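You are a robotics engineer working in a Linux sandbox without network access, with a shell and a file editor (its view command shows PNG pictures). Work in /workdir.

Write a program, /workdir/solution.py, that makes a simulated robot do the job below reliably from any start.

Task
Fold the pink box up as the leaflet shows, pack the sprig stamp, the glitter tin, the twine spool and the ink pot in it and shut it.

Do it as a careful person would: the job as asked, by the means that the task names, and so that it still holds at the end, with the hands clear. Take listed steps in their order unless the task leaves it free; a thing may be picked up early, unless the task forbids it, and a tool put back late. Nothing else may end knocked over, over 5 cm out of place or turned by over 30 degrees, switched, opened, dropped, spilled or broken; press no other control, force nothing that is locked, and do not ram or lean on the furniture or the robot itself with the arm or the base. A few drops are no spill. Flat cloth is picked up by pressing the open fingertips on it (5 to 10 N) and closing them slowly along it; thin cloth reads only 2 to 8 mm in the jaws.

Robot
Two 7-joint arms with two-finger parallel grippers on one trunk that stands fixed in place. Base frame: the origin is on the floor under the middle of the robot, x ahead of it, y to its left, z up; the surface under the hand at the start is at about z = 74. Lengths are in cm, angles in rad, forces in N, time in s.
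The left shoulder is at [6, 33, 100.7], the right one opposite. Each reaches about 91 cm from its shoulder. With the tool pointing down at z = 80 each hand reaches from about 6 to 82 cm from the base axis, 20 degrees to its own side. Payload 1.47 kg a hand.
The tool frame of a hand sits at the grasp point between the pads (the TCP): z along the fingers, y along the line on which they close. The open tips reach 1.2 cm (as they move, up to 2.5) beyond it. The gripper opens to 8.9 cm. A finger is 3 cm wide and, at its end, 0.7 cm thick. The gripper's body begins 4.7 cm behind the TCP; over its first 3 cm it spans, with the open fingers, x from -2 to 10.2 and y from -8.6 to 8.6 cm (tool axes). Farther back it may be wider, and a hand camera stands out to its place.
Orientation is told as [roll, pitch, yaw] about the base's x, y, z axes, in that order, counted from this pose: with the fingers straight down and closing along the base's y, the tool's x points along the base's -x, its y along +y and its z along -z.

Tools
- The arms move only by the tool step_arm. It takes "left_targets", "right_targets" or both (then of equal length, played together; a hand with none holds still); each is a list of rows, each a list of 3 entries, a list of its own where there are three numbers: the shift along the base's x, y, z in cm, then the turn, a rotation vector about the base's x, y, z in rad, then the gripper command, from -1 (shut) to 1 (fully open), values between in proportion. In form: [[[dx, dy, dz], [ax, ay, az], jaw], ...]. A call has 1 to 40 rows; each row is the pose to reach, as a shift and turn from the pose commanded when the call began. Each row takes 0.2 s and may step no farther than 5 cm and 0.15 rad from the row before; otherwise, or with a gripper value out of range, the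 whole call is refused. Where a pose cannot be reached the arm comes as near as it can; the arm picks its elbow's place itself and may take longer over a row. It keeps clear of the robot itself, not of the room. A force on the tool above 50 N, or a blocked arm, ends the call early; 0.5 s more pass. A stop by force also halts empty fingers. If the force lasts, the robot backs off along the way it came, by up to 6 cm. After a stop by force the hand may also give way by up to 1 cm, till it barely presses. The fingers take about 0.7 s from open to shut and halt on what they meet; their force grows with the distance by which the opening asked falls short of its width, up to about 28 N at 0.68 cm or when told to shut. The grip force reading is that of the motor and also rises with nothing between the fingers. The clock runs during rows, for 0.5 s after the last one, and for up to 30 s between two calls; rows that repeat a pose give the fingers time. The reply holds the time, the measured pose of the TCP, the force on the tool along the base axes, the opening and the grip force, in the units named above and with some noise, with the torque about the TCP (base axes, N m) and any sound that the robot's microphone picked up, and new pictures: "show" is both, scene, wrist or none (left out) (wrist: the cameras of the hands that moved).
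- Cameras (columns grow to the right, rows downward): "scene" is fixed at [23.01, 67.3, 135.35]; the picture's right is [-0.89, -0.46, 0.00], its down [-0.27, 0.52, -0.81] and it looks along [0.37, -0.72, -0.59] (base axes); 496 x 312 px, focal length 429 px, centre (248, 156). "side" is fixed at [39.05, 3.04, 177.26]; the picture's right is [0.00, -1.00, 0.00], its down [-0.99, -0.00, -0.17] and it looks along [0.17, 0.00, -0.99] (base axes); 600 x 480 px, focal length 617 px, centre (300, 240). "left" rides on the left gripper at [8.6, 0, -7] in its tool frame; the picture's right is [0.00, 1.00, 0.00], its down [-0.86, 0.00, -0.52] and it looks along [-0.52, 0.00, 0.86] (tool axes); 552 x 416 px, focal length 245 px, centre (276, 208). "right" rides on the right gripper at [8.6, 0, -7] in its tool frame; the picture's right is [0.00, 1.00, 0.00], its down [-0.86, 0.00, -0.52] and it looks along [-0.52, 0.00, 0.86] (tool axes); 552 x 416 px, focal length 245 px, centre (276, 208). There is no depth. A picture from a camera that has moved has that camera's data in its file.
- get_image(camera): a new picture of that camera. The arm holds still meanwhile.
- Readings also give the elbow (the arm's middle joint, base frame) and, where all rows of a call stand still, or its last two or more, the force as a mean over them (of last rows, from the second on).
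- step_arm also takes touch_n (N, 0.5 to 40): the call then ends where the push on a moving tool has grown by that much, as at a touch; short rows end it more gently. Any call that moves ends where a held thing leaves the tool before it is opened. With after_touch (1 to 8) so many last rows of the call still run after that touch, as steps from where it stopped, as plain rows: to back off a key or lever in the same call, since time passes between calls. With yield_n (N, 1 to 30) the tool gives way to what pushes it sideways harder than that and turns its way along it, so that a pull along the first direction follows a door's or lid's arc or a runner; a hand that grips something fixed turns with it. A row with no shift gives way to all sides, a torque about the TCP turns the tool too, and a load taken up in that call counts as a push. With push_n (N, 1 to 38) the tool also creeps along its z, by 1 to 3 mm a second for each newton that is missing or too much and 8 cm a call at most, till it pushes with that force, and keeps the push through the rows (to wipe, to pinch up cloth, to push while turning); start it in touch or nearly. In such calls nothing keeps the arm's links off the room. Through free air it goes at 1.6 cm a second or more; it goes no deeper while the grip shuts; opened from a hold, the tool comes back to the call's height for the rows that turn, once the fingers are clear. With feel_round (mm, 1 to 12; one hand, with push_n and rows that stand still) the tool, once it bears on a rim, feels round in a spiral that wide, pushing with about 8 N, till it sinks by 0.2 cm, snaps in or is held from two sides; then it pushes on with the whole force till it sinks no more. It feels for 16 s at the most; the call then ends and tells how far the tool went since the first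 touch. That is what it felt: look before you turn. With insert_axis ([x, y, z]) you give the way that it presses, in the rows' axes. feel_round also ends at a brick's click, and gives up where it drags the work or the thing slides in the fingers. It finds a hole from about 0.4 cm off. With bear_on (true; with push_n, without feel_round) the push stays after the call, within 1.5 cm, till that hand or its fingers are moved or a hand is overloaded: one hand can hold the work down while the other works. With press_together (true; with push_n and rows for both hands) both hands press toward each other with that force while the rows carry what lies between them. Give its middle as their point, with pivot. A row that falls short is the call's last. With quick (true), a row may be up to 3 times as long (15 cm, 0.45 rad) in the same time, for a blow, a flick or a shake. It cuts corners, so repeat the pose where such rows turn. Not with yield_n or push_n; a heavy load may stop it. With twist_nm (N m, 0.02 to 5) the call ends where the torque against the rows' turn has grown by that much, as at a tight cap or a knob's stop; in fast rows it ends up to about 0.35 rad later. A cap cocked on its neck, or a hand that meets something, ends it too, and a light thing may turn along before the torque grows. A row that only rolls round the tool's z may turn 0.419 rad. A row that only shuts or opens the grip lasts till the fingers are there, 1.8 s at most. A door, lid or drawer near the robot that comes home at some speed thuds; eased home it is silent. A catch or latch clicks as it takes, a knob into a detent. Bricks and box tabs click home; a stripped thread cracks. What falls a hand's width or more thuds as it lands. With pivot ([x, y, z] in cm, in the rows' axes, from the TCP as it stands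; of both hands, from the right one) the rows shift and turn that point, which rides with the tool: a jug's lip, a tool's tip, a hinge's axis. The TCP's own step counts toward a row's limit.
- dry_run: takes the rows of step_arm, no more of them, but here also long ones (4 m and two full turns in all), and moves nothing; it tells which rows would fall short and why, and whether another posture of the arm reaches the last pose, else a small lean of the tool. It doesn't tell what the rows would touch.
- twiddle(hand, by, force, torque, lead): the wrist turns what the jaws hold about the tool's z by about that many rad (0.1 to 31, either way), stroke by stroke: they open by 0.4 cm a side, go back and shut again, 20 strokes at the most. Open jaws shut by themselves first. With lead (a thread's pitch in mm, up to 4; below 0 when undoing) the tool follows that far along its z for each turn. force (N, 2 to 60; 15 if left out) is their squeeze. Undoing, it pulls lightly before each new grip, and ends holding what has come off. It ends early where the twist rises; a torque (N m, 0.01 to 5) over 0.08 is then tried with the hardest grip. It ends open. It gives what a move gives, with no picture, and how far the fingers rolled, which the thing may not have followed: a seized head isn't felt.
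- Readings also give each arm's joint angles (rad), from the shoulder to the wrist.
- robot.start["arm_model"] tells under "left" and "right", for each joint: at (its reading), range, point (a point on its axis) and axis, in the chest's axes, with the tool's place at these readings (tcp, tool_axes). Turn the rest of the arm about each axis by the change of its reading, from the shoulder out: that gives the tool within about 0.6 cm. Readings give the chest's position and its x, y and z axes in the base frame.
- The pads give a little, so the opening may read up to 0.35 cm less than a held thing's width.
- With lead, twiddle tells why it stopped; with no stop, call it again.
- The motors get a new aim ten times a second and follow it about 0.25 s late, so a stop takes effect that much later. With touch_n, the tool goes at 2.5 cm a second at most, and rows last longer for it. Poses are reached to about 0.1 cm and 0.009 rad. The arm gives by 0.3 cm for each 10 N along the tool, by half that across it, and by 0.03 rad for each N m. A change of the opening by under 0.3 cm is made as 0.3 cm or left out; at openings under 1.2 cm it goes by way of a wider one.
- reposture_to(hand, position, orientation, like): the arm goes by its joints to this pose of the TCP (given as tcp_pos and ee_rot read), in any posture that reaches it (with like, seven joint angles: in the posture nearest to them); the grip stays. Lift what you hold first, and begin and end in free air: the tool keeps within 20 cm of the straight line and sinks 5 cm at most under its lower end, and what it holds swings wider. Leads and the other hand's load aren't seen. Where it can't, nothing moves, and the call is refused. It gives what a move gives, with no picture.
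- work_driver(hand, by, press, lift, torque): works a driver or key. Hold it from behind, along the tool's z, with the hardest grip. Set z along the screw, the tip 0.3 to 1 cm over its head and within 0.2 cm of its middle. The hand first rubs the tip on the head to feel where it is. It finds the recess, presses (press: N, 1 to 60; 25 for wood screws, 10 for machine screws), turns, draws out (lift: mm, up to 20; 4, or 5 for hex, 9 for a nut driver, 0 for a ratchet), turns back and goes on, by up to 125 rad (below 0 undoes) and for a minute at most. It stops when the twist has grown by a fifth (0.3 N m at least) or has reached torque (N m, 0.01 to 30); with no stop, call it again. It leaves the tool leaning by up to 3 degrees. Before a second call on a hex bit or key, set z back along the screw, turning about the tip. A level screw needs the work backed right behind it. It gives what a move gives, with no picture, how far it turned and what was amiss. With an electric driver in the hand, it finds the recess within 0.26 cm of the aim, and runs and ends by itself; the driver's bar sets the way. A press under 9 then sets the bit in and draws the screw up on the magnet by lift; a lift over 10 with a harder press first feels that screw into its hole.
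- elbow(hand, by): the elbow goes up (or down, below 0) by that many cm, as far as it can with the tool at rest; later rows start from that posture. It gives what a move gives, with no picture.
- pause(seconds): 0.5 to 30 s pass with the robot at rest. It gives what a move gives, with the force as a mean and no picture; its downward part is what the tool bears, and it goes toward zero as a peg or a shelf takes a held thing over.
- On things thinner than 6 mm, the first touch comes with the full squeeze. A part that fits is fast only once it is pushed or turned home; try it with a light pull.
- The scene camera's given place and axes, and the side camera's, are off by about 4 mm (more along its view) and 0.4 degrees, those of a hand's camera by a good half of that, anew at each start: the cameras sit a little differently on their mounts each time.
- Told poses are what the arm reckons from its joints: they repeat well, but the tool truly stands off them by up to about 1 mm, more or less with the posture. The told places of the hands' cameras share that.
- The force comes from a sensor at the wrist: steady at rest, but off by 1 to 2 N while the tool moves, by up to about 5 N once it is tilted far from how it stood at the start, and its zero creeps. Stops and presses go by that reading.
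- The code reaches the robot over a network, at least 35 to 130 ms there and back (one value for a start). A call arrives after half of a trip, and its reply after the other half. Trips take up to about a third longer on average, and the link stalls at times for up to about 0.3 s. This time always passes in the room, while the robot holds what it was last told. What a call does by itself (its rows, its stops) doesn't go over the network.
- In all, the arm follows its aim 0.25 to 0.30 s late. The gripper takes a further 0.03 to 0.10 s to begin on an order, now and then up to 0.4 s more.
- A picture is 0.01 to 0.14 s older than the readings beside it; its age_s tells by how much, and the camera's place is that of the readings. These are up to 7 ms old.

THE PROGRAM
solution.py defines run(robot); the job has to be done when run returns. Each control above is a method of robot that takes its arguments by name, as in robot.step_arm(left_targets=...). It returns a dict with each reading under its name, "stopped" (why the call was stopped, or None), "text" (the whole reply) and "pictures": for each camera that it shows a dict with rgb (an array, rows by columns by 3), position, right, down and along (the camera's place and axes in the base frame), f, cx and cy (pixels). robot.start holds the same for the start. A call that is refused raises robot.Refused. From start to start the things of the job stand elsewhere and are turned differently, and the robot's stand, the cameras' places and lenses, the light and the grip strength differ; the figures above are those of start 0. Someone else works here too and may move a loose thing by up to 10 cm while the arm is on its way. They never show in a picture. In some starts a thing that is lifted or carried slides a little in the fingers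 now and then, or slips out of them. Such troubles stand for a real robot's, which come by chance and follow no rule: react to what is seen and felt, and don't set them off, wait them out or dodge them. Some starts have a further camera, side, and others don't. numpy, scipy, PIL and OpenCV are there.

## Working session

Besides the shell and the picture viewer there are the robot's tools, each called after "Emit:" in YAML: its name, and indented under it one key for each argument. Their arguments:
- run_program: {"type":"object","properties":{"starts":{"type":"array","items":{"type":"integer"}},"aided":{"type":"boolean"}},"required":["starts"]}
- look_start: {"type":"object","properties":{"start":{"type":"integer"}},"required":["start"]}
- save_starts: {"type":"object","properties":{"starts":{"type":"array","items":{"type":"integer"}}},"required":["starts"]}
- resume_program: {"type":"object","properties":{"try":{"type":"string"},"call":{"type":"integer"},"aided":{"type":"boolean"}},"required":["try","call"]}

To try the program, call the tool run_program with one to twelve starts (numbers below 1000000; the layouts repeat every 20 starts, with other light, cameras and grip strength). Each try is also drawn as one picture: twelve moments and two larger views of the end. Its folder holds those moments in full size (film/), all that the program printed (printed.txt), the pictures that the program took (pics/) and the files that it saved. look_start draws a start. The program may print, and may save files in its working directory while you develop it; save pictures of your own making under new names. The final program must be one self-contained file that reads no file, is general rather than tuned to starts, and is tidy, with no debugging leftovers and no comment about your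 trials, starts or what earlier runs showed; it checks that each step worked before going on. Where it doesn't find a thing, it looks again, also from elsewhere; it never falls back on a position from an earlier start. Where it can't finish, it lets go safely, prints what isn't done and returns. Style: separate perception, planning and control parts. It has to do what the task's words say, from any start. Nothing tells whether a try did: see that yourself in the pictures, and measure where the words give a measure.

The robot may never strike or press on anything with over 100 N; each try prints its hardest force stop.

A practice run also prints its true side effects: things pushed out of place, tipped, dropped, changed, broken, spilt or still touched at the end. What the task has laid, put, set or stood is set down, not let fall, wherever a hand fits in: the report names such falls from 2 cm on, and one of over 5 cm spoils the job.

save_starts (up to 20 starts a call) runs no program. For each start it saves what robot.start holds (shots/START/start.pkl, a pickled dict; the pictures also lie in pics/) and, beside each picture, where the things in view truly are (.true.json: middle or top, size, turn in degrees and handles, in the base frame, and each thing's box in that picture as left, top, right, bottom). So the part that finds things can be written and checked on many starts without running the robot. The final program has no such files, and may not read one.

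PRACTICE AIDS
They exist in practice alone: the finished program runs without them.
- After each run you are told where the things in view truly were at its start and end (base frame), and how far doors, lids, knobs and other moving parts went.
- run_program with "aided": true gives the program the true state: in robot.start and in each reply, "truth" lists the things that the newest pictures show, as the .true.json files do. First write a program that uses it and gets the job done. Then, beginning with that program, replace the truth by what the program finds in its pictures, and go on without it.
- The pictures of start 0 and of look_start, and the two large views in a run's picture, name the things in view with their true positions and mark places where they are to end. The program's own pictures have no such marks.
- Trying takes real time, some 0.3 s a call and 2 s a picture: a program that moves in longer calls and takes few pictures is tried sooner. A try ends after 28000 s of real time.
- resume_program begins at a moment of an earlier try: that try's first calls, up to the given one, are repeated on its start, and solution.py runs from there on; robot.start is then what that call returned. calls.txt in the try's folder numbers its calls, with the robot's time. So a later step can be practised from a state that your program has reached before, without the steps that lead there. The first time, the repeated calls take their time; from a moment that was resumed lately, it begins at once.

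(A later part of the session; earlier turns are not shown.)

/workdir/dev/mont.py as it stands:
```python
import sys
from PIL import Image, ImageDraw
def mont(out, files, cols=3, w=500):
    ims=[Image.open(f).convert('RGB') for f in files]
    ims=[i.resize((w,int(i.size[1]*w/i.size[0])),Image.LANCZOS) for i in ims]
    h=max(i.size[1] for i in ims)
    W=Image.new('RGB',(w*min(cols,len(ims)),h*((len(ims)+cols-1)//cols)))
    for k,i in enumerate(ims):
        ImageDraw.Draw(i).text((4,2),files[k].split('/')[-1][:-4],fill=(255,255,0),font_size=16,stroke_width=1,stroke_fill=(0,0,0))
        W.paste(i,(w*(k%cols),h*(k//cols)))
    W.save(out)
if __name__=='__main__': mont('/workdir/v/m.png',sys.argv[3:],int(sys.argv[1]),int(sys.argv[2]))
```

Emit:
run_program:
  starts: [112,113,114,115,116,117,118,119,120,121]

```text
start 112: the program ran to its end; ended at 1011 s after 477 calls; force stops 0; side effects: none; picture: runs/094_start112/film.png
truly, at the start (base frame, cm): pink box middle [41.0, 4.2, 74.1], turned -175.0 degrees; sprig stamp middle [56.5, -31.7, 75.1], turned -47.0 degrees; pink box inside top [41.1, 4.0, 74.3], turned -175.0 degrees; glitter tin middle [38.3, 29.3, 75.0], turned -52.0 degrees; twine spool middle [70.1, -28.7, 75.0], turned -1.0 degrees; ink pot middle [63.0, 28.6, 75.0], turned -55.0 degrees; pink box left lid wing middle [52.8, -15.4, 74.1], turned to 0.0 degrees (shut 90.0, open 0.0); pink box lid flap middle [43.7, -25.4, 74.1], turned to 0.0 degrees (shut 90.0, open 0.0); pink box lid middle [42.9, -16.0, 74.1], turned to 0.0 degrees (shut 90.0, open 0.0); pink box inner wall middle [39.6, 19.7, 74.1], turned to 0.0 degrees (shut 90.0, open 0.0); pink box wall top middle [39.9, 17.2, 74.1], turned to -0.0 degrees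 (shut 90.0, open 0.0); pink box front wall middle [40.1, 14.6, 74.1], turned to -0.0 degrees (shut 90.0, open 0.0); pink box left front ear middle [50.9, 15.8, 74.1], turned to -0.0 degrees (shut 90.0, open 0.0); pink box left back ear middle [52.8, -5.1, 74.1], turned to 0.0 degrees (shut 90.0, open 0.0); pink box right front ear middle [29.2, 13.9, 74.1], turned to -0.0 degrees (shut 90.0, open 0.0); pink box right lid wing middle [33.0, -17.2, 74.1], turned to 0.0 degrees (shut 90.0, open 0.0)
truly, at the end (base frame, cm): pink box middle [45.6, 8.0, 74.1], turned 178.0 degrees; sprig stamp middle [48.8, 5.0, 75.4], turned -2.0 degrees; pink box inside top [45.6, 7.8, 74.3], turned 178.0 degrees; glitter tin middle [41.9, 5.2, 75.3], turned -31.0 degrees; twine spool middle [41.9, 11.0, 75.3], turned -66.0 degrees; ink pot middle [49.4, 11.0, 75.4], turned -28.0 degrees; pink box wall top middle [45.9, 15.9, 78.6], turned to 91.3 degrees (shut 90.0, open 0.0); pink box right front ear middle [40.1, 16.1, 76.4], turned to 89.6 degrees (shut 90.0, open 0.0); pink box front wall middle [45.9, 16.2, 76.4], turned to 89.4 degrees (shut 90.0, open 0.0); pink box inner wall middle [45.9, 15.5, 76.4], turned to 87.8 degrees (shut 90.0, open 0.0); pink box lid flap middle [45.8, 15.0, 76.2], turned to 84.5 degrees (shut 90.0, open 0.0); pink box left front ear middle [51.7, 15.6, 76.4], turned to 89.6 degrees (shut 90.0, open 0.0); pink box lid middle [45.5, 7.3, 78.3], turned to 95.1 degrees (shut 90.0, open 0.0); pink box right side middle [36.9, 8.4, 76.4], turned to 89.6 degrees (shut 90.0, open 0.0); pink box right lid wing middle [37.5, 7.8, 76.6], turned to 94.9 degrees (shut 90.0, open 0.0); pink box left lid wing middle [53.8, 7.2, 76.6], turned to 89.8 degrees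 (shut 90.0, open 0.0)
truly, parts that move: pink box left lid wing turns from 90 (shut) to 0 (open) degrees: 0 at the start, 0 to 150.9 on the way, 89.8 at the end; pink box lid flap turns from 90 (shut) to 0 (open) degrees: 0 at the start, 0 to 117.2 on the way, 84.5 at the end; pink box lid turns from 90 (shut) to 0 (open) degrees: 0 at the start, -0.8 to 95.1 on the way, 95.1 at the end; pink box inner wall turns from 90 (shut) to 0 (open) degrees: 0 at the start, 0 to 105.7 on the way, 87.8 at the end; pink box wall top turns from 90 (shut) to 0 (open) degrees: -0 at the start, -0 to 98.8 on the way, 91.3 at the end; pink box front wall turns from 90 (shut) to 0 (open) degrees: -0 at the start, -0 to 90.5 on the way, 89.4 at the end; pink box left front ear turns from 90 (shut) to 0 (open) degrees: -0 at the start, -0 to 151.4 on the way, 89.6 at the end; pink box left back ear turns from 90 (shut) to 0 (open) degrees: 0 at the start, 0 to 151.6 on the way, 89.4 at the end
The box is folded, packed and shut.

start 113: the program ran to its end; ended at 1098 s after 540 calls; force stops 0; side effects: none; picture: runs/094_start113/film.png
truly, at the start (base frame, cm): pink box middle [59.0, 4.8, 74.1], turned 144.0 degrees; sprig stamp middle [65.7, -34.3, 75.1], turned -86.0 degrees; pink box inside top [58.9, 4.6, 74.3], turned 144.0 degrees; glitter tin middle [80.9, 36.6, 75.0], turned 85.0 degrees; twine spool middle [77.8, -20.0, 75.0], turned 135.0 degrees; ink pot middle [54.8, 32.2, 75.0], turned 10.0 degrees; white bearing middle [51.8, -68.4, 76.0], turned -90.0 degrees; white bearing middle [51.8, -74.6, 76.0], turned -90.0 degrees; side cheek middle [51.8, -80.8, 76.0], turned -90.0 degrees; pink box right side middle [50.2, 11.2, 74.1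], turned to 0.0 degrees (shut 90.0, open 0.0); pink box right front ear middle [56.5, 19.8, 74.1], turned to -0.0 degrees (shut 90.0, open 0.0); pressure pad middle [63.8, -68.4, 74.4], turned -90.0 degrees; pink box right back ear middle [44.1, 2.9, 74.1], turned to 0.0 degrees (shut 90.0, open 0.0); side cheek middle [51.8, -87.0, 76.0], turned -90.0 degrees; pressure pad middle [63.8, -74.6, 74.4], turned -90.0 degrees; black bearing middle [63.8, -80.8, 74.9], turned -90.0 degrees
truly, at the end (base frame, cm): pink box middle [59.3, 4.3, 74.1], turned 180.0 degrees; sprig stamp middle [62.7, 1.7, 75.4], turned -180.0 degrees; pink box inside top [59.3, 4.1, 74.3], turned 180.0 degrees; glitter tin middle [55.5, 1.3, 75.3], turned 111.0 degrees; twine spool middle [55.6, 7.1, 75.3], turned 112.0 degrees; ink pot middle [62.9, 7.3, 75.4], turned 41.0 degrees; pink box right front ear middle [53.5, 12.1, 76.4], turned to 89.6 degrees (shut 90.0, open 0.0); pink box wall top middle [59.3, 12.1, 78.7], turned to 84.5 degrees (shut 90.0, open 0.0); pink box front wall middle [59.3, 12.5, 76.4], turned to 89.4 degrees (shut 90.0, open 0.0); pink box inner wall middle [59.3, 11.8, 76.5], turned to 94.5 degrees (shut 90.0, open 0.0); pink box lid flap middle [59.3, 11.3, 76.3], turned to 85.1 degrees (shut 90.0, open 0.0); pink box right side middle [50.6, 4.3, 76.4], turned to 89.5 degrees (shut 90.0, open 0.0); pink box right lid wing middle [51.2, 3.8, 76.7], turned to 94.3 degrees (shut 90.0, open 0.0); pink box right back ear middle [53.1, -3.5, 76.4], turned to 89.7 degrees (shut 90.0, open 0.0); pink box lid middle [59.3, 3.6, 78.4], turned to 94.5 degrees (shut 90.0, open 0.0); pink box left front ear middle [65.1, 12.1, 76.4], turned to 89.6 degrees (shut 90.0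, open 0.0)
truly, parts that move: pink box right side turns from 90 (shut) to 0 (open) degrees: 0 at the start, 0 to 92 on the way, 89.5 at the end; pink box right front ear turns from 90 (shut) to 0 (open) degrees: -0 at the start, -0 to 151.7 on the way, 89.6 at the end; pink box right back ear turns from 90 (shut) to 0 (open) degrees: 0 at the start, 0 to 152.4 on the way, 89.7 at the end; pink box lid flap turns from 90 (shut) to 0 (open) degrees: 0 at the start, 0 to 115.1 on the way, 85.1 at the end; pink box lid turns from 90 (shut) to 0 (open) degrees: -0 at the start, -0.8 to 94.5 on the way, 94.5 at the end; pink box left lid wing turns from 90 (shut) to 0 (open) degrees: 0 at the start, 0 to 153.4 on the way, 91.3 at the end; pink box right lid wing turns from 90 (shut) to 0 (open) degrees: 0 at the start, 0 to 158.6 on the way, 94.3 at the end; pink box back wall turns from 90 (shut) to 0 (open) degrees: -0 at the start, -0.1 to 90.6 on the way, 87.4 at the end
Could not lay the blank square yet: the fingers did not close on the sprig stamp
The box is folded, packed and shut.

start 114: the program ran to its end; ended at 959 s after 463 calls; force stops 0; side effects: none; picture: runs/094_start114/film.png
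truly, at the start (base frame, cm): pink box middle [39.6, 3.2, 74.1], turned 167.0 degrees; sprig stamp middle [57.0, -10.3, 75.1], turned -21.0 degrees; pink box inside top [39.6, 3.0, 74.3], turned 167.0 degrees; glitter tin middle [49.1, 38.8, 75.0], turned 62.0 degrees; twine spool middle [49.8, -32.1, 75.0], turned -73.0 degrees; ink pot middle [70.4, 30.8, 75.0], turned 133.0 degrees; box leaflet middle [74.2, 0.0, 87.3], turned -90.0 degrees; pink box left lid wing middle [44.6, -19.1, 74.1], turned to 0.0 degrees (shut 90.0, open 0.0); pink box left back ear middle [47.8, -9.4, 74.1], turned to 0.0 degrees (shut 90.0, open 0.0); pink box inner wall middle [43.2, 18.4, 74.1], turned to 0.0 degrees (shut 90.0, open 0.0); pink box wall top middle [42.6, 15.9, 74.1], turned to -0.0 degrees (shut 90.0, open 0.0); pink box front wall middle [42.0, 13.4, 74.1], turned to -0.0 degrees (shut 90.0, open 0.0); pink box left side middle [50.3, 0.7, 74.1], turned to 0.0 degrees (shut 90.0, open 0.0); pink box right front ear middle [31.5, 16.1, 74.1], turned to -0.0 degrees (shut 90.0, open 0.0); pink box lid middle [35.0, -16.6, 74.1], turned to 0.0 degrees (shut 90.0, open 0.0); pink box left front ear middle [52.7, 11.1, 74.1], turned to -0.0 degrees (shut 90.0, open 0.0)
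truly, at the end (base frame, cm): pink box middle [45.0, 8.1, 74.1], turned 179.0 degrees; sprig stamp middle [48.4, 5.4, 75.4], turned -1.0 degrees; pink box inside top [45.0, 7.9, 74.3], turned 179.0 degrees; glitter tin middle [41.4, 4.9, 75.3], turned 83.0 degrees; twine spool middle [41.4, 11.3, 75.3], turned -100.0 degrees; ink pot middle [49.0, 10.7, 75.4], turned 179.0 degrees; pink box wall top middle [45.1, 15.9, 78.7], turned to 88.6 degrees (shut 90.0, open 0.0); pink box right front ear middle [39.3, 16.0, 76.4], turned to 89.6 degrees (shut 90.0, open 0.0); pink box front wall middle [45.1, 16.3, 76.4], turned to 89.3 degrees (shut 90.0, open 0.0); pink box inner wall middle [45.1, 15.6, 76.5], turned to 90.5 degrees (shut 90.0, open 0.0); pink box lid flap middle [45.1, 15.1, 76.2], turned to 84.8 degrees (shut 90.0, open 0.0); pink box left front ear middle [51.0, 15.8, 76.4], turned to 89.6 degrees (shut 90.0, open 0.0); pink box lid middle [45.0, 7.4, 78.4], turned to 94.8 degrees (shut 90.0, open 0.0); pink box right side middle [36.4, 8.2, 76.4], turned to 89.5 degrees (shut 90.0, open 0.0); pink box right lid wing middle [36.9, 7.7, 76.6], turned to 94.3 degrees (shut 90.0, open 0.0); pink box left lid wing middle [53.2, 7.5, 76.6], turned to 91.0 degrees (shut 90.0, open 0.0)
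truly, parts that move: pink box left lid wing turns from 90 (shut) to 0 (open) degrees: 0 at the start, 0 to 152.4 on the way, 91 at the end; pink box left back ear turns from 90 (shut) to 0 (open) degrees: 0 at the start, 0 to 149.1 on the way, 89.5 at the end; pink box inner wall turns from 90 (shut) to 0 (open) degrees: 0 at the start, -0.5 to 113.9 on the way, 90.5 at the end; pink box wall top turns from 90 (shut) to 0 (open) degrees: -0 at the start, -0 to 93.9 on the way, 88.6 at the end; pink box front wall turns from 90 (shut) to 0 (open) degrees: -0 at the start, -0 to 90.5 on the way, 89.3 at the end; pink box left side turns from 90 (shut) to 0 (open) degrees: 0 at the start, 0 to 92 on the way, 89.5 at the end; pink box right front ear turns from 90 (shut) to 0 (open) degrees: -0 at the start, -0 to 151 on the way, 89.6 at the end; pink box lid turns from 90 (shut) to 0 (open) degrees: 0 at the start, -0.8 to 94.8 on the way, 94.8 at the end
The box is folded, packed and shut.

start 115: the program ran to its end; ended at 988 s after 472 calls; force stops 0; side effects: none; picture: runs/094_start115/film.png
truly, at the start (base frame, cm): pink box middle [43.3, -9.5, 74.1], turned -15.0 degrees; sprig stamp middle [73.8, -35.5, 75.1], turned 130.0 degrees; pink box inside top [43.4, -9.3, 74.3], turned -15.0 degrees; glitter tin middle [65.5, 24.0, 75.0], turned 121.0 degrees; twine spool middle [40.3, -34.8, 75.0], turned 122.0 degrees; ink pot middle [34.9, 27.0, 75.0], turned 45.0 degrees; pink box lid middle [48.5, 10.2, 74.1], turned to 0.0 degrees (shut 90.0, open 0.0); pink box left lid wing middle [39.0, 13.0, 74.1], turned to 0.0 degrees (shut 90.0, open 0.0); pink box lid flap middle [51.0, 19.3, 74.1], turned to 0.0 degrees (shut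 90.0, open 0.0); pink box inner wall middle [39.3, -24.5, 74.1], turned to 0.0 degrees (shut 90.0, open 0.0); pink box back wall middle [46.0, 0.6, 74.1], turned to -0.0 degrees (shut 90.0, open 0.0); pink box wall top middle [40.0, -22.1, 74.1], turned to -0.0 degrees (shut 90.0, open 0.0); pink box left back ear middle [35.5, 3.3, 74.1], turned to 0.0 degrees (shut 90.0, open 0.0); pink box right front ear middle [51.1, -22.6, 74.1], turned to -0.0 degrees (shut 90.0, open 0.0); pink box front wall middle [40.7, -19.6, 74.1], turned to -0.0 degrees (shut 90.0, open 0.0); pink box right lid wing middle [58.2, 7.9, 74.1], turned to 0.0 degrees (shut 90.0, open 0.0)
truly, at the end (base frame, cm): pink box middle [45.1, -8.0, 74.1], turned 0.0 degrees; sprig stamp middle [48.7, -4.6, 75.4], turned 90.0 degrees; pink box inside top [45.1, -7.8, 74.3], turned 0.0 degrees; twine spool middle [41.6, -10.4, 75.3], turned 96.0 degrees; ink pot middle [48.7, -10.9, 75.4], turned 67.0 degrees; pink box wall top middle [45.2, -15.8, 78.7], turned to 86.1 degrees (shut 90.0, open 0.0); pink box left front ear middle [39.3, -15.8, 76.4], turned to 89.6 degrees (shut 90.0, open 0.0); pink box front wall middle [45.2, -16.1, 76.4], turned to 89.4 degrees (shut 90.0, open 0.0); pink box inner wall middle [45.2, -15.4, 76.5], turned to 93.0 degrees (shut 90.0, open 0.0); pink box lid flap middle [45.2, -15.0, 76.3], turned to 85.0 degrees (shut 90.0, open 0.0); pink box right front ear middle [51.0, -15.8, 76.4], turned to 89.6 degrees (shut 90.0, open 0.0); pink box lid middle [45.1, -7.3, 78.4], turned to 94.6 degrees (shut 90.0, open 0.0); pink box left lid wing middle [37.1, -7.5, 76.7], turned to 95.1 degrees (shut 90.0, open 0.0); pink box left side middle [36.5, -8.0, 76.4],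 turned to 89.5 degrees (shut 90.0, open 0.0); pink box right lid wing middle [53.3, -7.5, 76.7], turned to 92.3 degrees (shut 90.0, open 0.0); pink box right side middle [53.8, -7.9, 76.4], turned to 89.5 degrees (shut 90.0, open 0.0)
truly, parts that move: pink box lid turns from 90 (shut) to 0 (open) degrees: 0 at the start, -0.8 to 94.6 on the way, 94.6 at the end; pink box left lid wing turns from 90 (shut) to 0 (open) degrees: 0 at the start, 0 to 159.8 on the way, 95.1 at the end; pink box lid flap turns from 90 (shut) to 0 (open) degrees: 0 at the start, 0 to 113 on the way, 85 at the end; pink box inner wall turns from 90 (shut) to 0 (open) degrees: 0 at the start, -1.4 to 114.2 on the way, 93 at the end; pink box back wall turns from 90 (shut) to 0 (open) degrees: -0 at the start, -0.1 to 90.6 on the way, 87.4 at the end; pink box wall top turns from 90 (shut) to 0 (open) degrees: -0 at the start, -0 to 93.8 on the way, 86.1 at the end; pink box left back ear turns from 90 (shut) to 0 (open) degrees: 0 at the start, 0 to 150 on the way, 89.5 at the end; pink box right front ear turns from 90 (shut) to 0 (open) degrees: -0 at the start, -0 to 150.2 on the way, 89.6 at the end
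The box is folded, packed and shut.

start 116: the program ran to its end; ended at 1074 s after 542 calls; force stops 0; side effects: none; picture: runs/094_start116/film.png
truly, at the start (base frame, cm): pink box middle [51.3, 2.7, 74.1], turned -151.0 degrees; sprig stamp middle [53.0, -34.4, 75.1], turned 39.0 degrees; pink box inside top [51.4, 2.6, 74.3], turned -151.0 degrees; glitter tin middle [62.7, 27.7, 75.0], turned -153.0 degrees; twine spool middle [82.8, -28.2, 75.0], turned -1.0 degrees; ink pot middle [56.0, 34.1, 75.0], turned 1.0 degrees; pink box right lid wing middle [52.7, -20.1, 74.1], turned to 0.0 degrees (shut 90.0, open 0.0); pink box lid middle [61.2, -15.0, 74.1], turned to 0.0 degrees (shut 90.0, open 0.0); pink box right back ear middle [46.8, -11.6, 74.1], turned to 0.0 degrees (shut 90.0, open 0.0); pink box back wall middle [56.4, -6.4, 74.1], turned to -0.0 degrees (shut 90.0, open 0.0); pink box lid flap middle [65.8, -23.3, 74.1], turned to 0.0 degrees (shut 90.0, open 0.0); pink box left lid wing middle [70.0, -10.5, 74.1], turned to 0.0 degrees (shut 90.0, open 0.0); pink box right side middle [41.8, -2.6, 74.1], turned to 0.0 degrees (shut 90.0, open 0.0); pink box left back ear middle [65.9, -1.0, 74.1], turned to 0.0 degrees (shut 90.0, open 0.0); pink box inner wall middle [43.8, 16.3, 74.1], turned to 0.0 degrees (shut 90.0, open 0.0); pink box wall top middle [45.0, 14.1, 74.1], turned to -0.0 degrees (shut 90.0, open 0.0)
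truly, at the end (base frame, cm): pink box middle [55.4, 4.8, 74.1], turned 179.0 degrees; sprig stamp middle [58.8, 1.8, 75.4], turned -1.0 degrees; pink box inside top [55.4, 4.6, 74.3], turned 179.0 degrees; glitter tin middle [51.6, 1.6, 75.3], turned -131.0 degrees; twine spool middle [52.0, 7.9, 75.3], turned -21.0 degrees; pink box right front ear middle [49.7, 12.7, 76.4], turned to 89.6 degrees (shut 90.0, open 0.0); pink box wall top middle [55.5, 12.6, 78.7], turned to 86.7 degrees (shut 90.0, open 0.0); pink box front wall middle [55.5, 12.9, 76.4], turned to 89.4 degrees (shut 90.0, open 0.0); pink box inner wall middle [55.5, 12.2, 76.5], turned to 92.4 degrees (shut 90.0, open 0.0); pink box lid flap middle [55.5, 11.8, 76.3], turned to 85.1 degrees (shut 90.0, open 0.0); pink box right side middle [46.7, 4.9, 76.4], turned to 89.5 degrees (shut 90.0, open 0.0); pink box right lid wing middle [47.3, 4.4, 76.6], turned to 93.0 degrees (shut 90.0, open 0.0); pink box lid middle [55.4, 4.1, 78.4], turned to 94.5 degrees (shut 90.0, open 0.0); pink box right back ear middle [49.2, -3.0, 76.4], turned to 89.7 degrees (shut 90.0, open 0.0); pink box left front ear middle [61.4, 12.5, 76.4], turned to 89.6 degrees (shut 90.0, open 0.0); pink box back wall middle [55.3, -3.5, 76.4], turned to 87.5 degrees (shut 90.0, open 0.0)
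truly, parts that move: pink box right lid wing turns from 90 (shut) to 0 (open) degrees: 0 at the start, 0 to 156.4 on the way, 93 at the end; pink box lid turns from 90 (shut) to 0 (open) degrees: 0 at the start, -0.9 to 94.5 on the way, 94.5 at the end; pink box right back ear turns from 90 (shut) to 0 (open) degrees: 0 at the start, 0 to 149.4 on the way, 89.7 at the end; pink box back wall turns from 90 (shut) to 0 (open) degrees: -0 at the start, -0.1 to 90.6 on the way, 87.5 at the end; pink box lid flap turns from 90 (shut) to 0 (open) degrees: 0 at the start, 0 to 119.8 on the way, 85.1 at the end; pink box left lid wing turns from 90 (shut) to 0 (open) degrees: 0 at the start, 0 to 151.9 on the way, 90.4 at the end; pink box right side turns from 90 (shut) to 0 (open) degrees: 0 at the start, 0 to 92 on the way, 89.5 at the end; pink box left back ear turns from 90 (shut) to 0 (open) degrees: 0 at the start, 0 to 148.2 on the way, 89.7 at the end
The box is folded, packed and shut.

start 117: the program ran to its end; ended at 953 s after 445 calls; force stops 0; side effects: none; picture: runs/094_start117/film.png
truly, at the start (base frame, cm): pink box middle [44.1, 12.4, 74.1], turned -176.0 degrees; sprig stamp middle [42.3, -30.4, 75.1], turned -153.0 degrees; pink box inside top [44.1, 12.2, 74.3], turned -176.0 degrees; glitter tin middle [69.9, 36.5, 75.0], turned -175.0 degrees; twine spool middle [63.1, -19.6, 75.0], turned 113.0 degrees; ink pot middle [54.5, 39.3, 75.0], turned 149.0 degrees; pink box right lid wing middle [35.5, -8.9, 74.1], turned to 0.0 degrees (shut 90.0, open 0.0); pink box lid middle [45.4, -7.9, 74.1], turned to 0.0 degrees (shut 90.0, open 0.0); pink box right back ear middle [33.9, 1.3, 74.1], turned to 0.0 degrees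 (shut 90.0, open 0.0); pink box back wall middle [44.8, 2.0, 74.1], turned to -0.0 degrees (shut 90.0, open 0.0); pink box lid flap middle [46.0, -17.3, 74.1], turned to 0.0 degrees (shut 90.0, open 0.0); pink box wall top middle [43.2, 25.4, 74.1], turned to -0.0 degrees (shut 90.0, open 0.0); pink box front wall middle [43.4, 22.8, 74.1], turned to -0.0 degrees (shut 90.0, open 0.0); pink box inner wall middle [43.1, 27.9, 74.1], turned to 0.0 degrees (shut 90.0, open 0.0); pink box right front ear middle [32.5, 22.3, 74.1], turned to -0.0 degrees (shut 90.0, open 0.0); pink box left lid wing middle [55.3, -7.6, 74.1], turned to 0.0 degrees (shut 90.0, open 0.0)
truly, at the end (base frame, cm): pink box middle [45.4, 7.5, 74.1], turned -180.0 degrees; sprig stamp middle [49.0, 4.2, 75.4], turned -180.0 degrees; pink box inside top [45.4, 7.3, 74.3], turned -180.0 degrees; glitter tin middle [41.5, 4.0, 75.3], turned -133.0 degrees; twine spool middle [41.9, 10.2, 75.3], turned 85.0 degrees; ink pot middle [48.8, 10.2, 75.4], turned 171.0 degrees; pink box wall top middle [45.4, 15.4, 78.7], turned to 86.0 degrees (shut 90.0, open 0.0); pink box right front ear middle [39.6, 15.3, 76.4], turned to 89.6 degrees (shut 90.0, open 0.0); pink box front wall middle [45.4, 15.7, 76.4], turned to 89.4 degrees (shut 90.0, open 0.0); pink box inner wall middle [45.4, 15.0, 76.5], turned to 93.1 degrees (shut 90.0, open 0.0); pink box lid flap middle [45.4, 14.6, 76.3], turned to 85.6 degrees (shut 90.0, open 0.0); pink box left front ear middle [51.2, 15.4, 76.4], turned to 89.6 degrees (shut 90.0, open 0.0); pink box lid middle [45.4, 6.8, 78.4], turned to 94.1 degrees (shut 90.0, open 0.0); pink box right lid wing middle [37.3, 7.1, 76.7], turned to 93.6 degrees (shut 90.0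, open 0.0); pink box right side middle [36.7, 7.5, 76.4], turned to 89.5 degrees (shut 90.0, open 0.0); pink box left lid wing middle [53.5, 7.1, 76.7], turned to 92.1 degrees (shut 90.0, open 0.0)
truly, parts that move: pink box right lid wing turns from 90 (shut) to 0 (open) degrees: 0 at the start, 0 to 157.2 on the way, 93.6 at the end; pink box lid turns from 90 (shut) to 0 (open) degrees: 0 at the start, -0.7 to 94.1 on the way, 94.1 at the end; pink box right back ear turns from 90 (shut) to 0 (open) degrees: 0 at the start, 0 to 151 on the way, 90 at the end; pink box back wall turns from 90 (shut) to 0 (open) degrees: -0 at the start, -0.1 to 90.6 on the way, 87.7 at the end; pink box lid flap turns from 90 (shut) to 0 (open) degrees: 0 at the start, 0 to 118.4 on the way, 85.6 at the end; pink box wall top turns from 90 (shut) to 0 (open) degrees: -0 at the start, -0 to 93.8 on the way, 86 at the end; pink box front wall turns from 90 (shut) to 0 (open) degrees: -0 at the start, -0 to 90.5 on the way, 89.4 at the end; pink box inner wall turns from 90 (shut) to 0 (open) degrees: 0 at the start, -0.9 to 113.1 on the way, 93.1 at the end
The box is folded, packed and shut.

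start 118: the program ran to its end; ended at 946 s after 451 calls; force stops 0; side effects: none; picture: runs/094_start118/film.png
truly, at the start (base frame, cm): pink box middle [56.9, 2.7, 74.1], turned -1.0 degrees; sprig stamp middle [51.1, -21.6, 75.1], turned -43.0 degrees; pink box inside top [56.9, 2.9, 74.3], turned -1.0 degrees; glitter tin middle [64.1, 42.8, 75.0], turned 75.0 degrees; twine spool middle [60.4, -42.9, 75.0], turned 81.0 degrees; ink pot middle [72.1, 37.4, 75.0], turned -126.0 degrees; pink box left lid wing middle [47.2, 23.5, 74.1], turned to 0.0 degrees (shut 90.0, open 0.0); pink box lid middle [57.2, 23.1, 74.1], turned to 0.0 degrees (shut 90.0, open 0.0); pink box left back ear middle [46.2, 13.2, 74.1], turned to 0.0 degrees (shut 90.0, open 0.0); pink box back wall middle [57.1, 13.2, 74.1], turned to -0.0 degrees (shut 90.0, open 0.0); pink box lid flap middle [57.3, 32.5, 74.1], turned to 0.0 degrees (shut 90.0, open 0.0); pink box right lid wing middle [67.1, 23.3, 74.1], turned to 0.0 degrees (shut 90.0, open 0.0); pink box left side middle [46.0, 2.9, 74.1], turned to 0.0 degrees (shut 90.0, open 0.0); pink box right back ear middle [67.9, 13.0, 74.1], turned to 0.0 degrees (shut 90.0, open 0.0); pink box left front ear middle [45.9, -7.8, 74.1], turned to -0.0 degrees (shut 90.0, open 0.0); pink box right side middle [67.9, 2.6, 74.1], turned to 0.0 degrees (shut 90.0, open 0.0)
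truly, at the end (base frame, cm): pink box middle [54.9, -5.6, 74.1], turned -1.0 degrees; sprig stamp middle [58.3, -2.9, 75.4], turned -1.0 degrees; pink box inside top [54.9, -5.4, 74.3], turned -1.0 degrees; glitter tin middle [51.5, -2.8, 75.3], turned 93.0 degrees; twine spool middle [51.0, -8.2, 75.3], turned 60.0 degrees; ink pot middle [58.7, -8.5, 75.4], turned -101.0 degrees; pink box wall top middle [54.7, -13.5, 78.7], turned to 84.6 degrees (shut 90.0, open 0.0); pink box left front ear middle [48.9, -13.3, 76.4], turned to 89.6 degrees (shut 90.0, open 0.0); pink box front wall middle [54.7, -13.8, 76.4], turned to 89.4 degrees (shut 90.0, open 0.0); pink box inner wall middle [54.7, -13.1, 76.5], turned to 94.4 degrees (shut 90.0, open 0.0); pink box lid flap middle [54.7, -12.6, 76.4], turned to 85.5 degrees (shut 90.0, open 0.0); pink box left side middle [46.2, -5.4, 76.4], turned to 89.4 degrees (shut 90.0, open 0.0); pink box left lid wing middle [46.8, -5.0, 76.7], turned to 94.5 degrees (shut 90.0, open 0.0); pink box lid middle [54.9, -4.9, 78.5], turned to 94.1 degrees (shut 90.0, open 0.0); pink box right front ear middle [60.5, -13.6, 76.4], turned to 89.6 degrees (shut 90.0, open 0.0); pink box left back ear middle [48.9, 2.4, 76.4], turned to 89.6 degrees (shut 90.0, open 0.0)
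truly, parts that move: pink box left lid wing turns from 90 (shut) to 0 (open) degrees: 0 at the start, 0 to 158.5 on the way, 94.5 at the end; pink box lid turns from 90 (shut) to 0 (open) degrees: 0 at the start, -0.7 to 94.1 on the way, 94.1 at the end; pink box left back ear turns from 90 (shut) to 0 (open) degrees: 0 at the start, 0 to 149.8 on the way, 89.6 at the end; pink box back wall turns from 90 (shut) to 0 (open) degrees: -0 at the start, -0.1 to 90.6 on the way, 87.3 at the end; pink box lid flap turns from 90 (shut) to 0 (open) degrees: 0 at the start, 0 to 127.5 on the way, 85.5 at the end; pink box right lid wing turns from 90 (shut) to 0 (open) degrees: 0 at the start, 0 to 153.6 on the way, 91.7 at the end; pink box left side turns from 90 (shut) to 0 (open) degrees: 0 at the start, 0 to 92 on the way, 89.4 at the end; pink box right back ear turns from 90 (shut) to 0 (open) degrees: 0 at the start, 0 to 149.7 on the way, 89.6 at the end
The box is folded, packed and shut.

start 119: the program ran to its end; ended at 994 s after 473 calls; force stops 0; side effects: none; picture: runs/094_start119/film.png
truly, at the start (base frame, cm): pink box middle [44.8, 11.2, 74.1], turned 145.0 degrees; sprig stamp middle [49.5, -13.5, 75.1], turned 138.0 degrees; pink box inside top [44.7, 11.1, 74.3], turned 145.0 degrees; glitter tin middle [68.2, 31.1, 75.0], turned 69.0 degrees; twine spool middle [52.0, -34.5, 75.0], turned -147.0 degrees; ink pot middle [55.7, 35.9, 75.0], turned 144.0 degrees; pink box left back ear middle [47.7, -3.5, 74.1], turned to 0.0 degrees (shut 90.0, open 0.0); pink box left lid wing middle [41.1, -11.4, 74.1], turned to 0.0 degrees (shut 90.0, open 0.0); pink box back wall middle [38.8, 2.6, 74.1], turned to -0.0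 degrees (shut 90.0, open 0.0); pink box lid middle [33.1, -5.5, 74.1], turned to -0.0 degrees (shut 90.0, open 0.0); pink box left side middle [53.7, 4.9, 74.1], turned to 0.0 degrees (shut 90.0, open 0.0); pink box right front ear middle [41.9, 26.2, 74.1], turned to -0.0 degrees (shut 90.0, open 0.0); pink box lid flap middle [27.7, -13.2, 74.1], turned to 0.0 degrees (shut 90.0, open 0.0); pink box right side middle [35.8, 17.4, 74.1], turned to 0.0 degrees (shut 90.0, open 0.0); pink box front wall middle [50.7, 19.7, 74.1], turned to -0.0 degrees (shut 90.0, open 0.0); pink box wall top middle [52.2, 21.9, 74.1], turned to -0.0 degrees (shut 90.0, open 0.0)
truly, at the end (base frame, cm): pink box middle [45.2, 8.0, 74.1], turned 179.0 degrees; sprig stamp middle [48.7, 4.8, 75.4], turned 179.0 degrees; pink box inside top [45.2, 7.8, 74.3], turned 179.0 degrees; glitter tin middle [41.5, 4.6, 75.3], turned 114.0 degrees; twine spool middle [41.6, 11.1, 75.3], turned 173.0 degrees; pink box wall top middle [45.3, 15.8, 78.7], turned to 89.8 degrees (shut 90.0, open 0.0); pink box right front ear middle [39.5, 15.9, 76.4], turned to 89.6 degrees (shut 90.0, open 0.0); pink box front wall middle [45.4, 16.2, 76.4], turned to 89.3 degrees (shut 90.0, open 0.0); pink box inner wall middle [45.3, 15.4, 76.4], turned to 89.3 degrees (shut 90.0, open 0.0); pink box lid flap middle [45.3, 15.0, 76.3], turned to 84.8 degrees (shut 90.0, open 0.0); pink box left front ear middle [51.2, 15.7, 76.4], turned to 89.6 degrees (shut 90.0, open 0.0); pink box lid middle [45.1, 7.3, 78.4], turned to 94.8 degrees (shut 90.0, open 0.0); pink box right side middle [36.5, 8.2, 76.4], turned to 89.5 degrees (shut 90.0, open 0.0); pink box right lid wing middle [37.1, 7.7, 76.6], turned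 to 95.1 degrees (shut 90.0, open 0.0); pink box left lid wing middle [53.3, 7.3, 76.6], turned to 91.7 degrees (shut 90.0, open 0.0); pink box left side middle [53.8, 7.8, 76.4], turned to 89.5 degrees (shut 90.0, open 0.0)
truly, parts that move: pink box left back ear turns from 90 (shut) to 0 (open) degrees: 0 at the start, 0 to 150.2 on the way, 89.5 at the end; pink box left lid wing turns from 90 (shut) to 0 (open) degrees: 0 at the start, 0 to 154 on the way, 91.7 at the end; pink box back wall turns from 90 (shut) to 0 (open) degrees: -0 at the start, -0.2 to 90.6 on the way, 87.4 at the end; pink box lid turns from 90 (shut) to 0 (open) degrees: -0 at the start, -0.7 to 94.8 on the way, 94.8 at the end; pink box left side turns from 90 (shut) to 0 (open) degrees: 0 at the start, 0 to 92 on the way, 89.5 at the end; pink box right front ear turns from 90 (shut) to 0 (open) degrees: -0 at the start, -0 to 150.6 on the way, 89.6 at the end; pink box lid flap turns from 90 (shut) to 0 (open) degrees: 0 at the start, 0 to 112.9 on the way, 84.8 at the end; pink box right side turns from 90 (shut) to 0 (open) degrees: 0 at the start, 0 to 92 on the way, 89.5 at the end
Could not pack the items yet: the twine spool is not where it was
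The box is folded, packed and shut.

start 120: the program ran to its end; ended at 1010 s after 478 calls; force stops 0; side effects: none; picture: runs/094_start120/film.png
truly, at the start (base frame, cm): pink box middle [54.3, -2.1, 74.1], turned 157.0 degrees; sprig stamp middle [63.8, -23.6, 75.1], turned 163.0 degrees; pink box inside top [54.2, -2.3, 74.3], turned 157.0 degrees; glitter tin middle [68.3, 29.3, 75.0], turned -11.0 degrees; twine spool middle [73.9, -31.1, 75.0], turned -50.0 degrees; ink pot middle [59.1, 29.6, 75.0], turned 159.0 degrees; pink box left lid wing middle [55.4, -25.0, 74.1], turned to 0.0 degrees (shut 90.0, open 0.0); pink box left back ear middle [60.3, -15.9, 74.1], turned to 0.0 degrees (shut 90.0, open 0.0); pink box lid middle [46.4, -20.9, 74.1], turned to -0.0 degrees (shut 90.0, open 0.0); pink box lid flap middle [42.7, -29.6, 74.1], turned to 0.0 degrees (shut 90.0, open 0.0); pink box back wall middle [50.2, -11.8, 74.1], turned to -0.0 degrees (shut 90.0, open 0.0); pink box right front ear middle [48.4, 11.9, 74.1], turned to -0.0 degrees (shut 90.0, open 0.0); pink box right side middle [44.2, 2.1, 74.1], turned to 0.0 degrees (shut 90.0, open 0.0); pink box right lid wing middle [37.1, -17.3, 74.1], turned to 0.0 degrees (shut 90.0, open 0.0); pink box left side middle [64.3, -6.4, 74.1], turned to 0.0 degrees (shut 90.0, open 0.0); pink box wall top middle [59.3, 9.9, 74.1], turned to -0.0 degrees (shut 90.0, open 0.0)
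truly, at the end (base frame, cm): pink box middle [60.2, 5.3, 74.1], turned -180.0 degrees; sprig stamp middle [63.8, 2.4, 75.4], turned -179.0 degrees; pink box inside top [60.2, 5.1, 74.3], turned -180.0 degrees; glitter tin middle [56.5, 1.8, 75.3], turned 23.0 degrees; ink pot middle [63.8, 7.9, 75.4], turned -168.0 degrees; pink box right front ear middle [54.3, 13.1, 76.4], turned to 89.6 degrees (shut 90.0, open 0.0); pink box wall top middle [60.1, 13.1, 78.6], turned to 90.9 degrees (shut 90.0, open 0.0); pink box front wall middle [60.1, 13.4, 76.4], turned to 89.3 degrees (shut 90.0, open 0.0); pink box right side middle [51.5, 5.2, 76.4], turned to 89.5 degrees (shut 90.0, open 0.0); pink box inner wall middle [60.1, 12.7, 76.4], turned to 88.2 degrees (shut 90.0, open 0.0); pink box right lid wing middle [52.1, 4.8, 76.7], turned to 93.4 degrees (shut 90.0, open 0.0); pink box lid flap middle [60.2, 12.3, 76.3], turned to 85.3 degrees (shut 90.0, open 0.0); pink box lid middle [60.2, 4.6, 78.4], turned to 94.3 degrees (shut 90.0, open 0.0); pink box right back ear middle [54.1, -2.6, 76.4], turned to 89.5 degrees (shut 90.0, open 0.0); pink box left front ear middle [66.0, 13.1, 76.4], turned to 89.6 degrees (shut 90.0, open 0.0)
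truly, parts that move: pink box left lid wing turns from 90 (shut) to 0 (open) degrees: 0 at the start, 0 to 150.3 on the way, 89.4 at the end; pink box left back ear turns from 90 (shut) to 0 (open) degrees: 0 at the start, 0 to 149.8 on the way, 89.5 at the end; pink box lid turns from 90 (shut) to 0 (open) degrees: -0 at the start, -0.9 to 94.3 on the way, 94.3 at the end; pink box lid flap turns from 90 (shut) to 0 (open) degrees: 0 at the start, 0 to 127.8 on the way, 85.3 at the end; pink box back wall turns from 90 (shut) to 0 (open) degrees: -0 at the start, -0.2 to 90.6 on the way, 87.5 at the end; pink box right front ear turns from 90 (shut) to 0 (open) degrees: -0 at the start, -0 to 151.1 on the way, 89.6 at the end; pink box right side turns from 90 (shut) to 0 (open) degrees: 0 at the start, 0 to 92 on the way, 89.5 at the end; pink box right lid wing turns from 90 (shut) to 0 (open) degrees: 0 at the start, 0 to 157.4 on the way, 93.4 at the end
Could not pack the items yet: stopped in row 3 (right hand): the held thing left the tool; the commanded pose is now the measured one
The box is folded, packed and shut.

start 121: the program ran to its end; ended at 978 s after 471 calls; force stops 0; side effects: none; picture: runs/094_start121/film.png
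truly, at the start (base frame, cm): pink box middle [50.2, 6.5, 74.1], turned 174.0 degrees; sprig stamp middle [46.7, -33.4, 75.1], turned 28.0 degrees; pink box inside top [50.2, 6.4, 74.3], turned 174.0 degrees; glitter tin middle [70.8, 35.1, 75.0], turned -50.0 degrees; twine spool middle [65.7, -11.8, 75.0], turned -30.0 degrees; ink pot middle [83.6, 27.0, 75.0], turned -155.0 degrees; pink box inner wall middle [51.9, 22.0, 74.1], turned to 0.0 degrees (shut 90.0, open 0.0); pink box wall top middle [51.6, 19.5, 74.1], turned to -0.0 degrees (shut 90.0, open 0.0); pink box right front ear middle [40.5, 18.3, 74.1], turned to -0.0 degrees (shut 90.0, open 0.0); pink box front wall middle [51.3, 16.9, 74.1], turned to -0.0 degrees (shut 90.0, open 0.0); pink box left front ear middle [62.2, 16.0, 74.1], turned to -0.0 degrees (shut 90.0, open 0.0); pink box right lid wing middle [38.2, -12.9, 74.1], turned to 0.0 degrees (shut 90.0, open 0.0); pink box right side middle [39.4, 7.7, 74.1], turned to 0.0 degrees (shut 90.0, open 0.0); pink box right back ear middle [38.3, -2.6, 74.1], turned to 0.0 degrees (shut 90.0, open 0.0); pink box lid middle [48.1, -13.7, 74.1], turned to 0.0 degrees (shut 90.0, open 0.0); pink box back wall middle [49.1, -3.8, 74.1], turned to -0.0 degrees (shut 90.0, open 0.0)
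truly, at the end (base frame, cm): pink box middle [55.3, 5.2, 74.1], turned 179.0 degrees; sprig stamp middle [58.9, 2.1, 75.4], turned 0.0 degrees; pink box inside top [55.3, 5.0, 74.3], turned 179.0 degrees; glitter tin middle [51.6, 2.0, 75.3], turned -24.0 degrees; twine spool middle [51.8, 8.2, 75.3], turned -47.0 degrees; ink pot middle [59.1, 8.0, 75.4], turned -126.0 degrees; pink box right front ear middle [49.6, 13.1, 76.4], turned to 89.6 degrees (shut 90.0, open 0.0); pink box wall top middle [55.4, 13.0, 78.7], turned to 90.4 degrees (shut 90.0, open 0.0); pink box front wall middle [55.4, 13.3, 76.4], turned to 89.3 degrees (shut 90.0, open 0.0); pink box inner wall middle [55.4, 12.6, 76.4], turned to 88.7 degrees (shut 90.0, open 0.0); pink box lid flap middle [55.4, 12.2, 76.3], turned to 86.0 degrees (shut 90.0, open 0.0); pink box right side middle [46.7, 5.3, 76.4], turned to 89.5 degrees (shut 90.0, open 0.0); pink box right lid wing middle [47.2, 4.9, 76.6], turned to 93.1 degrees (shut 90.0, open 0.0); pink box lid middle [55.3, 4.5, 78.4], turned to 93.9 degrees (shut 90.0, open 0.0); pink box left front ear middle [61.3, 12.9, 76.4], turned to 89.6 degrees (shut 90.0, open 0.0); pink box right back ear middle [49.1, -2.6, 76.4], turned to 90.3 degrees (shut 90.0, open 0.0)
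truly, parts that move: pink box inner wall turns from 90 (shut) to 0 (open) degrees: 0 at the start, -0.7 to 107.5 on the way, 88.7 at the end; pink box wall top turns from 90 (shut) to 0 (open) degrees: -0 at the start, -0 to 98.8 on the way, 90.4 at the end; pink box right front ear turns from 90 (shut) to 0 (open) degrees: -0 at the start, -0 to 149.7 on the way, 89.6 at the end; pink box front wall turns from 90 (shut) to 0 (open) degrees: -0 at the start, -0 to 90.5 on the way, 89.3 at the end; pink box left front ear turns from 90 (shut) to 0 (open) degrees: -0 at the start, -0 to 150.4 on the way, 89.6 at the end; pink box right lid wing turns from 90 (shut) to 0 (open) degrees: 0 at the start, 0 to 156.6 on the way, 93.1 at the end; pink box right side turns from 90 (shut) to 0 (open) degrees: 0 at the start, 0 to 92 on the way, 89.5 at the end; pink box right back ear turns from 90 (shut) to 0 (open) degrees: 0 at the start, 0 to 150.7 on the way, 90.3 at the end
The box is folded, packed and shut.
```

```bash
cd /workdir && cmp solution.py keep/final_b.py && echo same && ls runs | tail -15 && f(){ ls runs/094_start$1/pics/*.png | tail -6 | head -1; }; echo $(f 115) $(f 116) $(f 119) $(f 120); python3 dev/mont.py 2 500 $(f 115) $(f 116) $(f 119) $(f 120)
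```

```text
same
091_start109
091_start110
091_start111
092_start109
093_start109
094_start112
094_start113
094_start114
094_start115
094_start116
094_start117
094_start118
094_start119
094_start120
094_start121
runs/094_start115/pics/496_right.png runs/094_start116/pics/571_left.png runs/094_start119/pics/499_left.png runs/094_start120/pics/506_left.png
```

View /workdir/v/m.png

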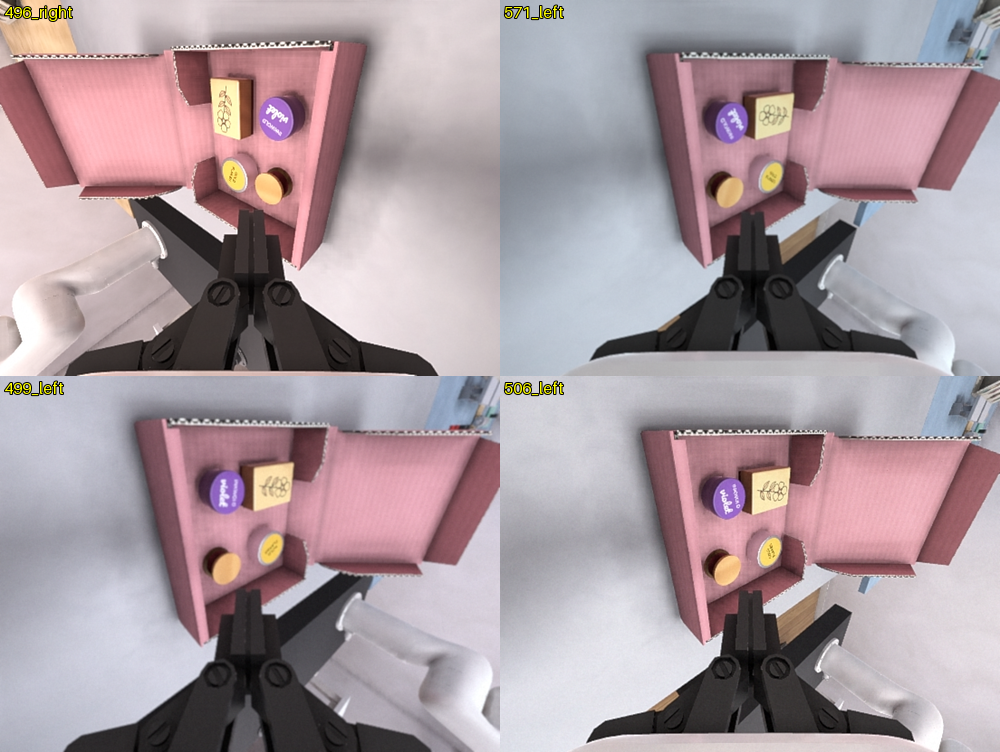

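```bash
cd /workdir && ls runs/094_start120 && cat runs/094_start120/printed.txt && grep -n -i "left the tool" runs/094_start120/calls.txt | cut -c1-400; cat runs/094_start113/printed.txt; cat runs/094_start119/printed.txt
```

```text
calls.txt
film
film.png
pics
printed.txt
solution.py
Could not pack the items yet: stopped in row 3 (right hand): the held thing left the tool; the commanded pose is now the measured one
The box is folded, packed and shut.
Could not lay the blank square yet: the fingers did not close on the sprig stamp
The box is folded, packed and shut.
Could not pack the items yet: the twine spool is not where it was
The box is folded, packed and shut.
```

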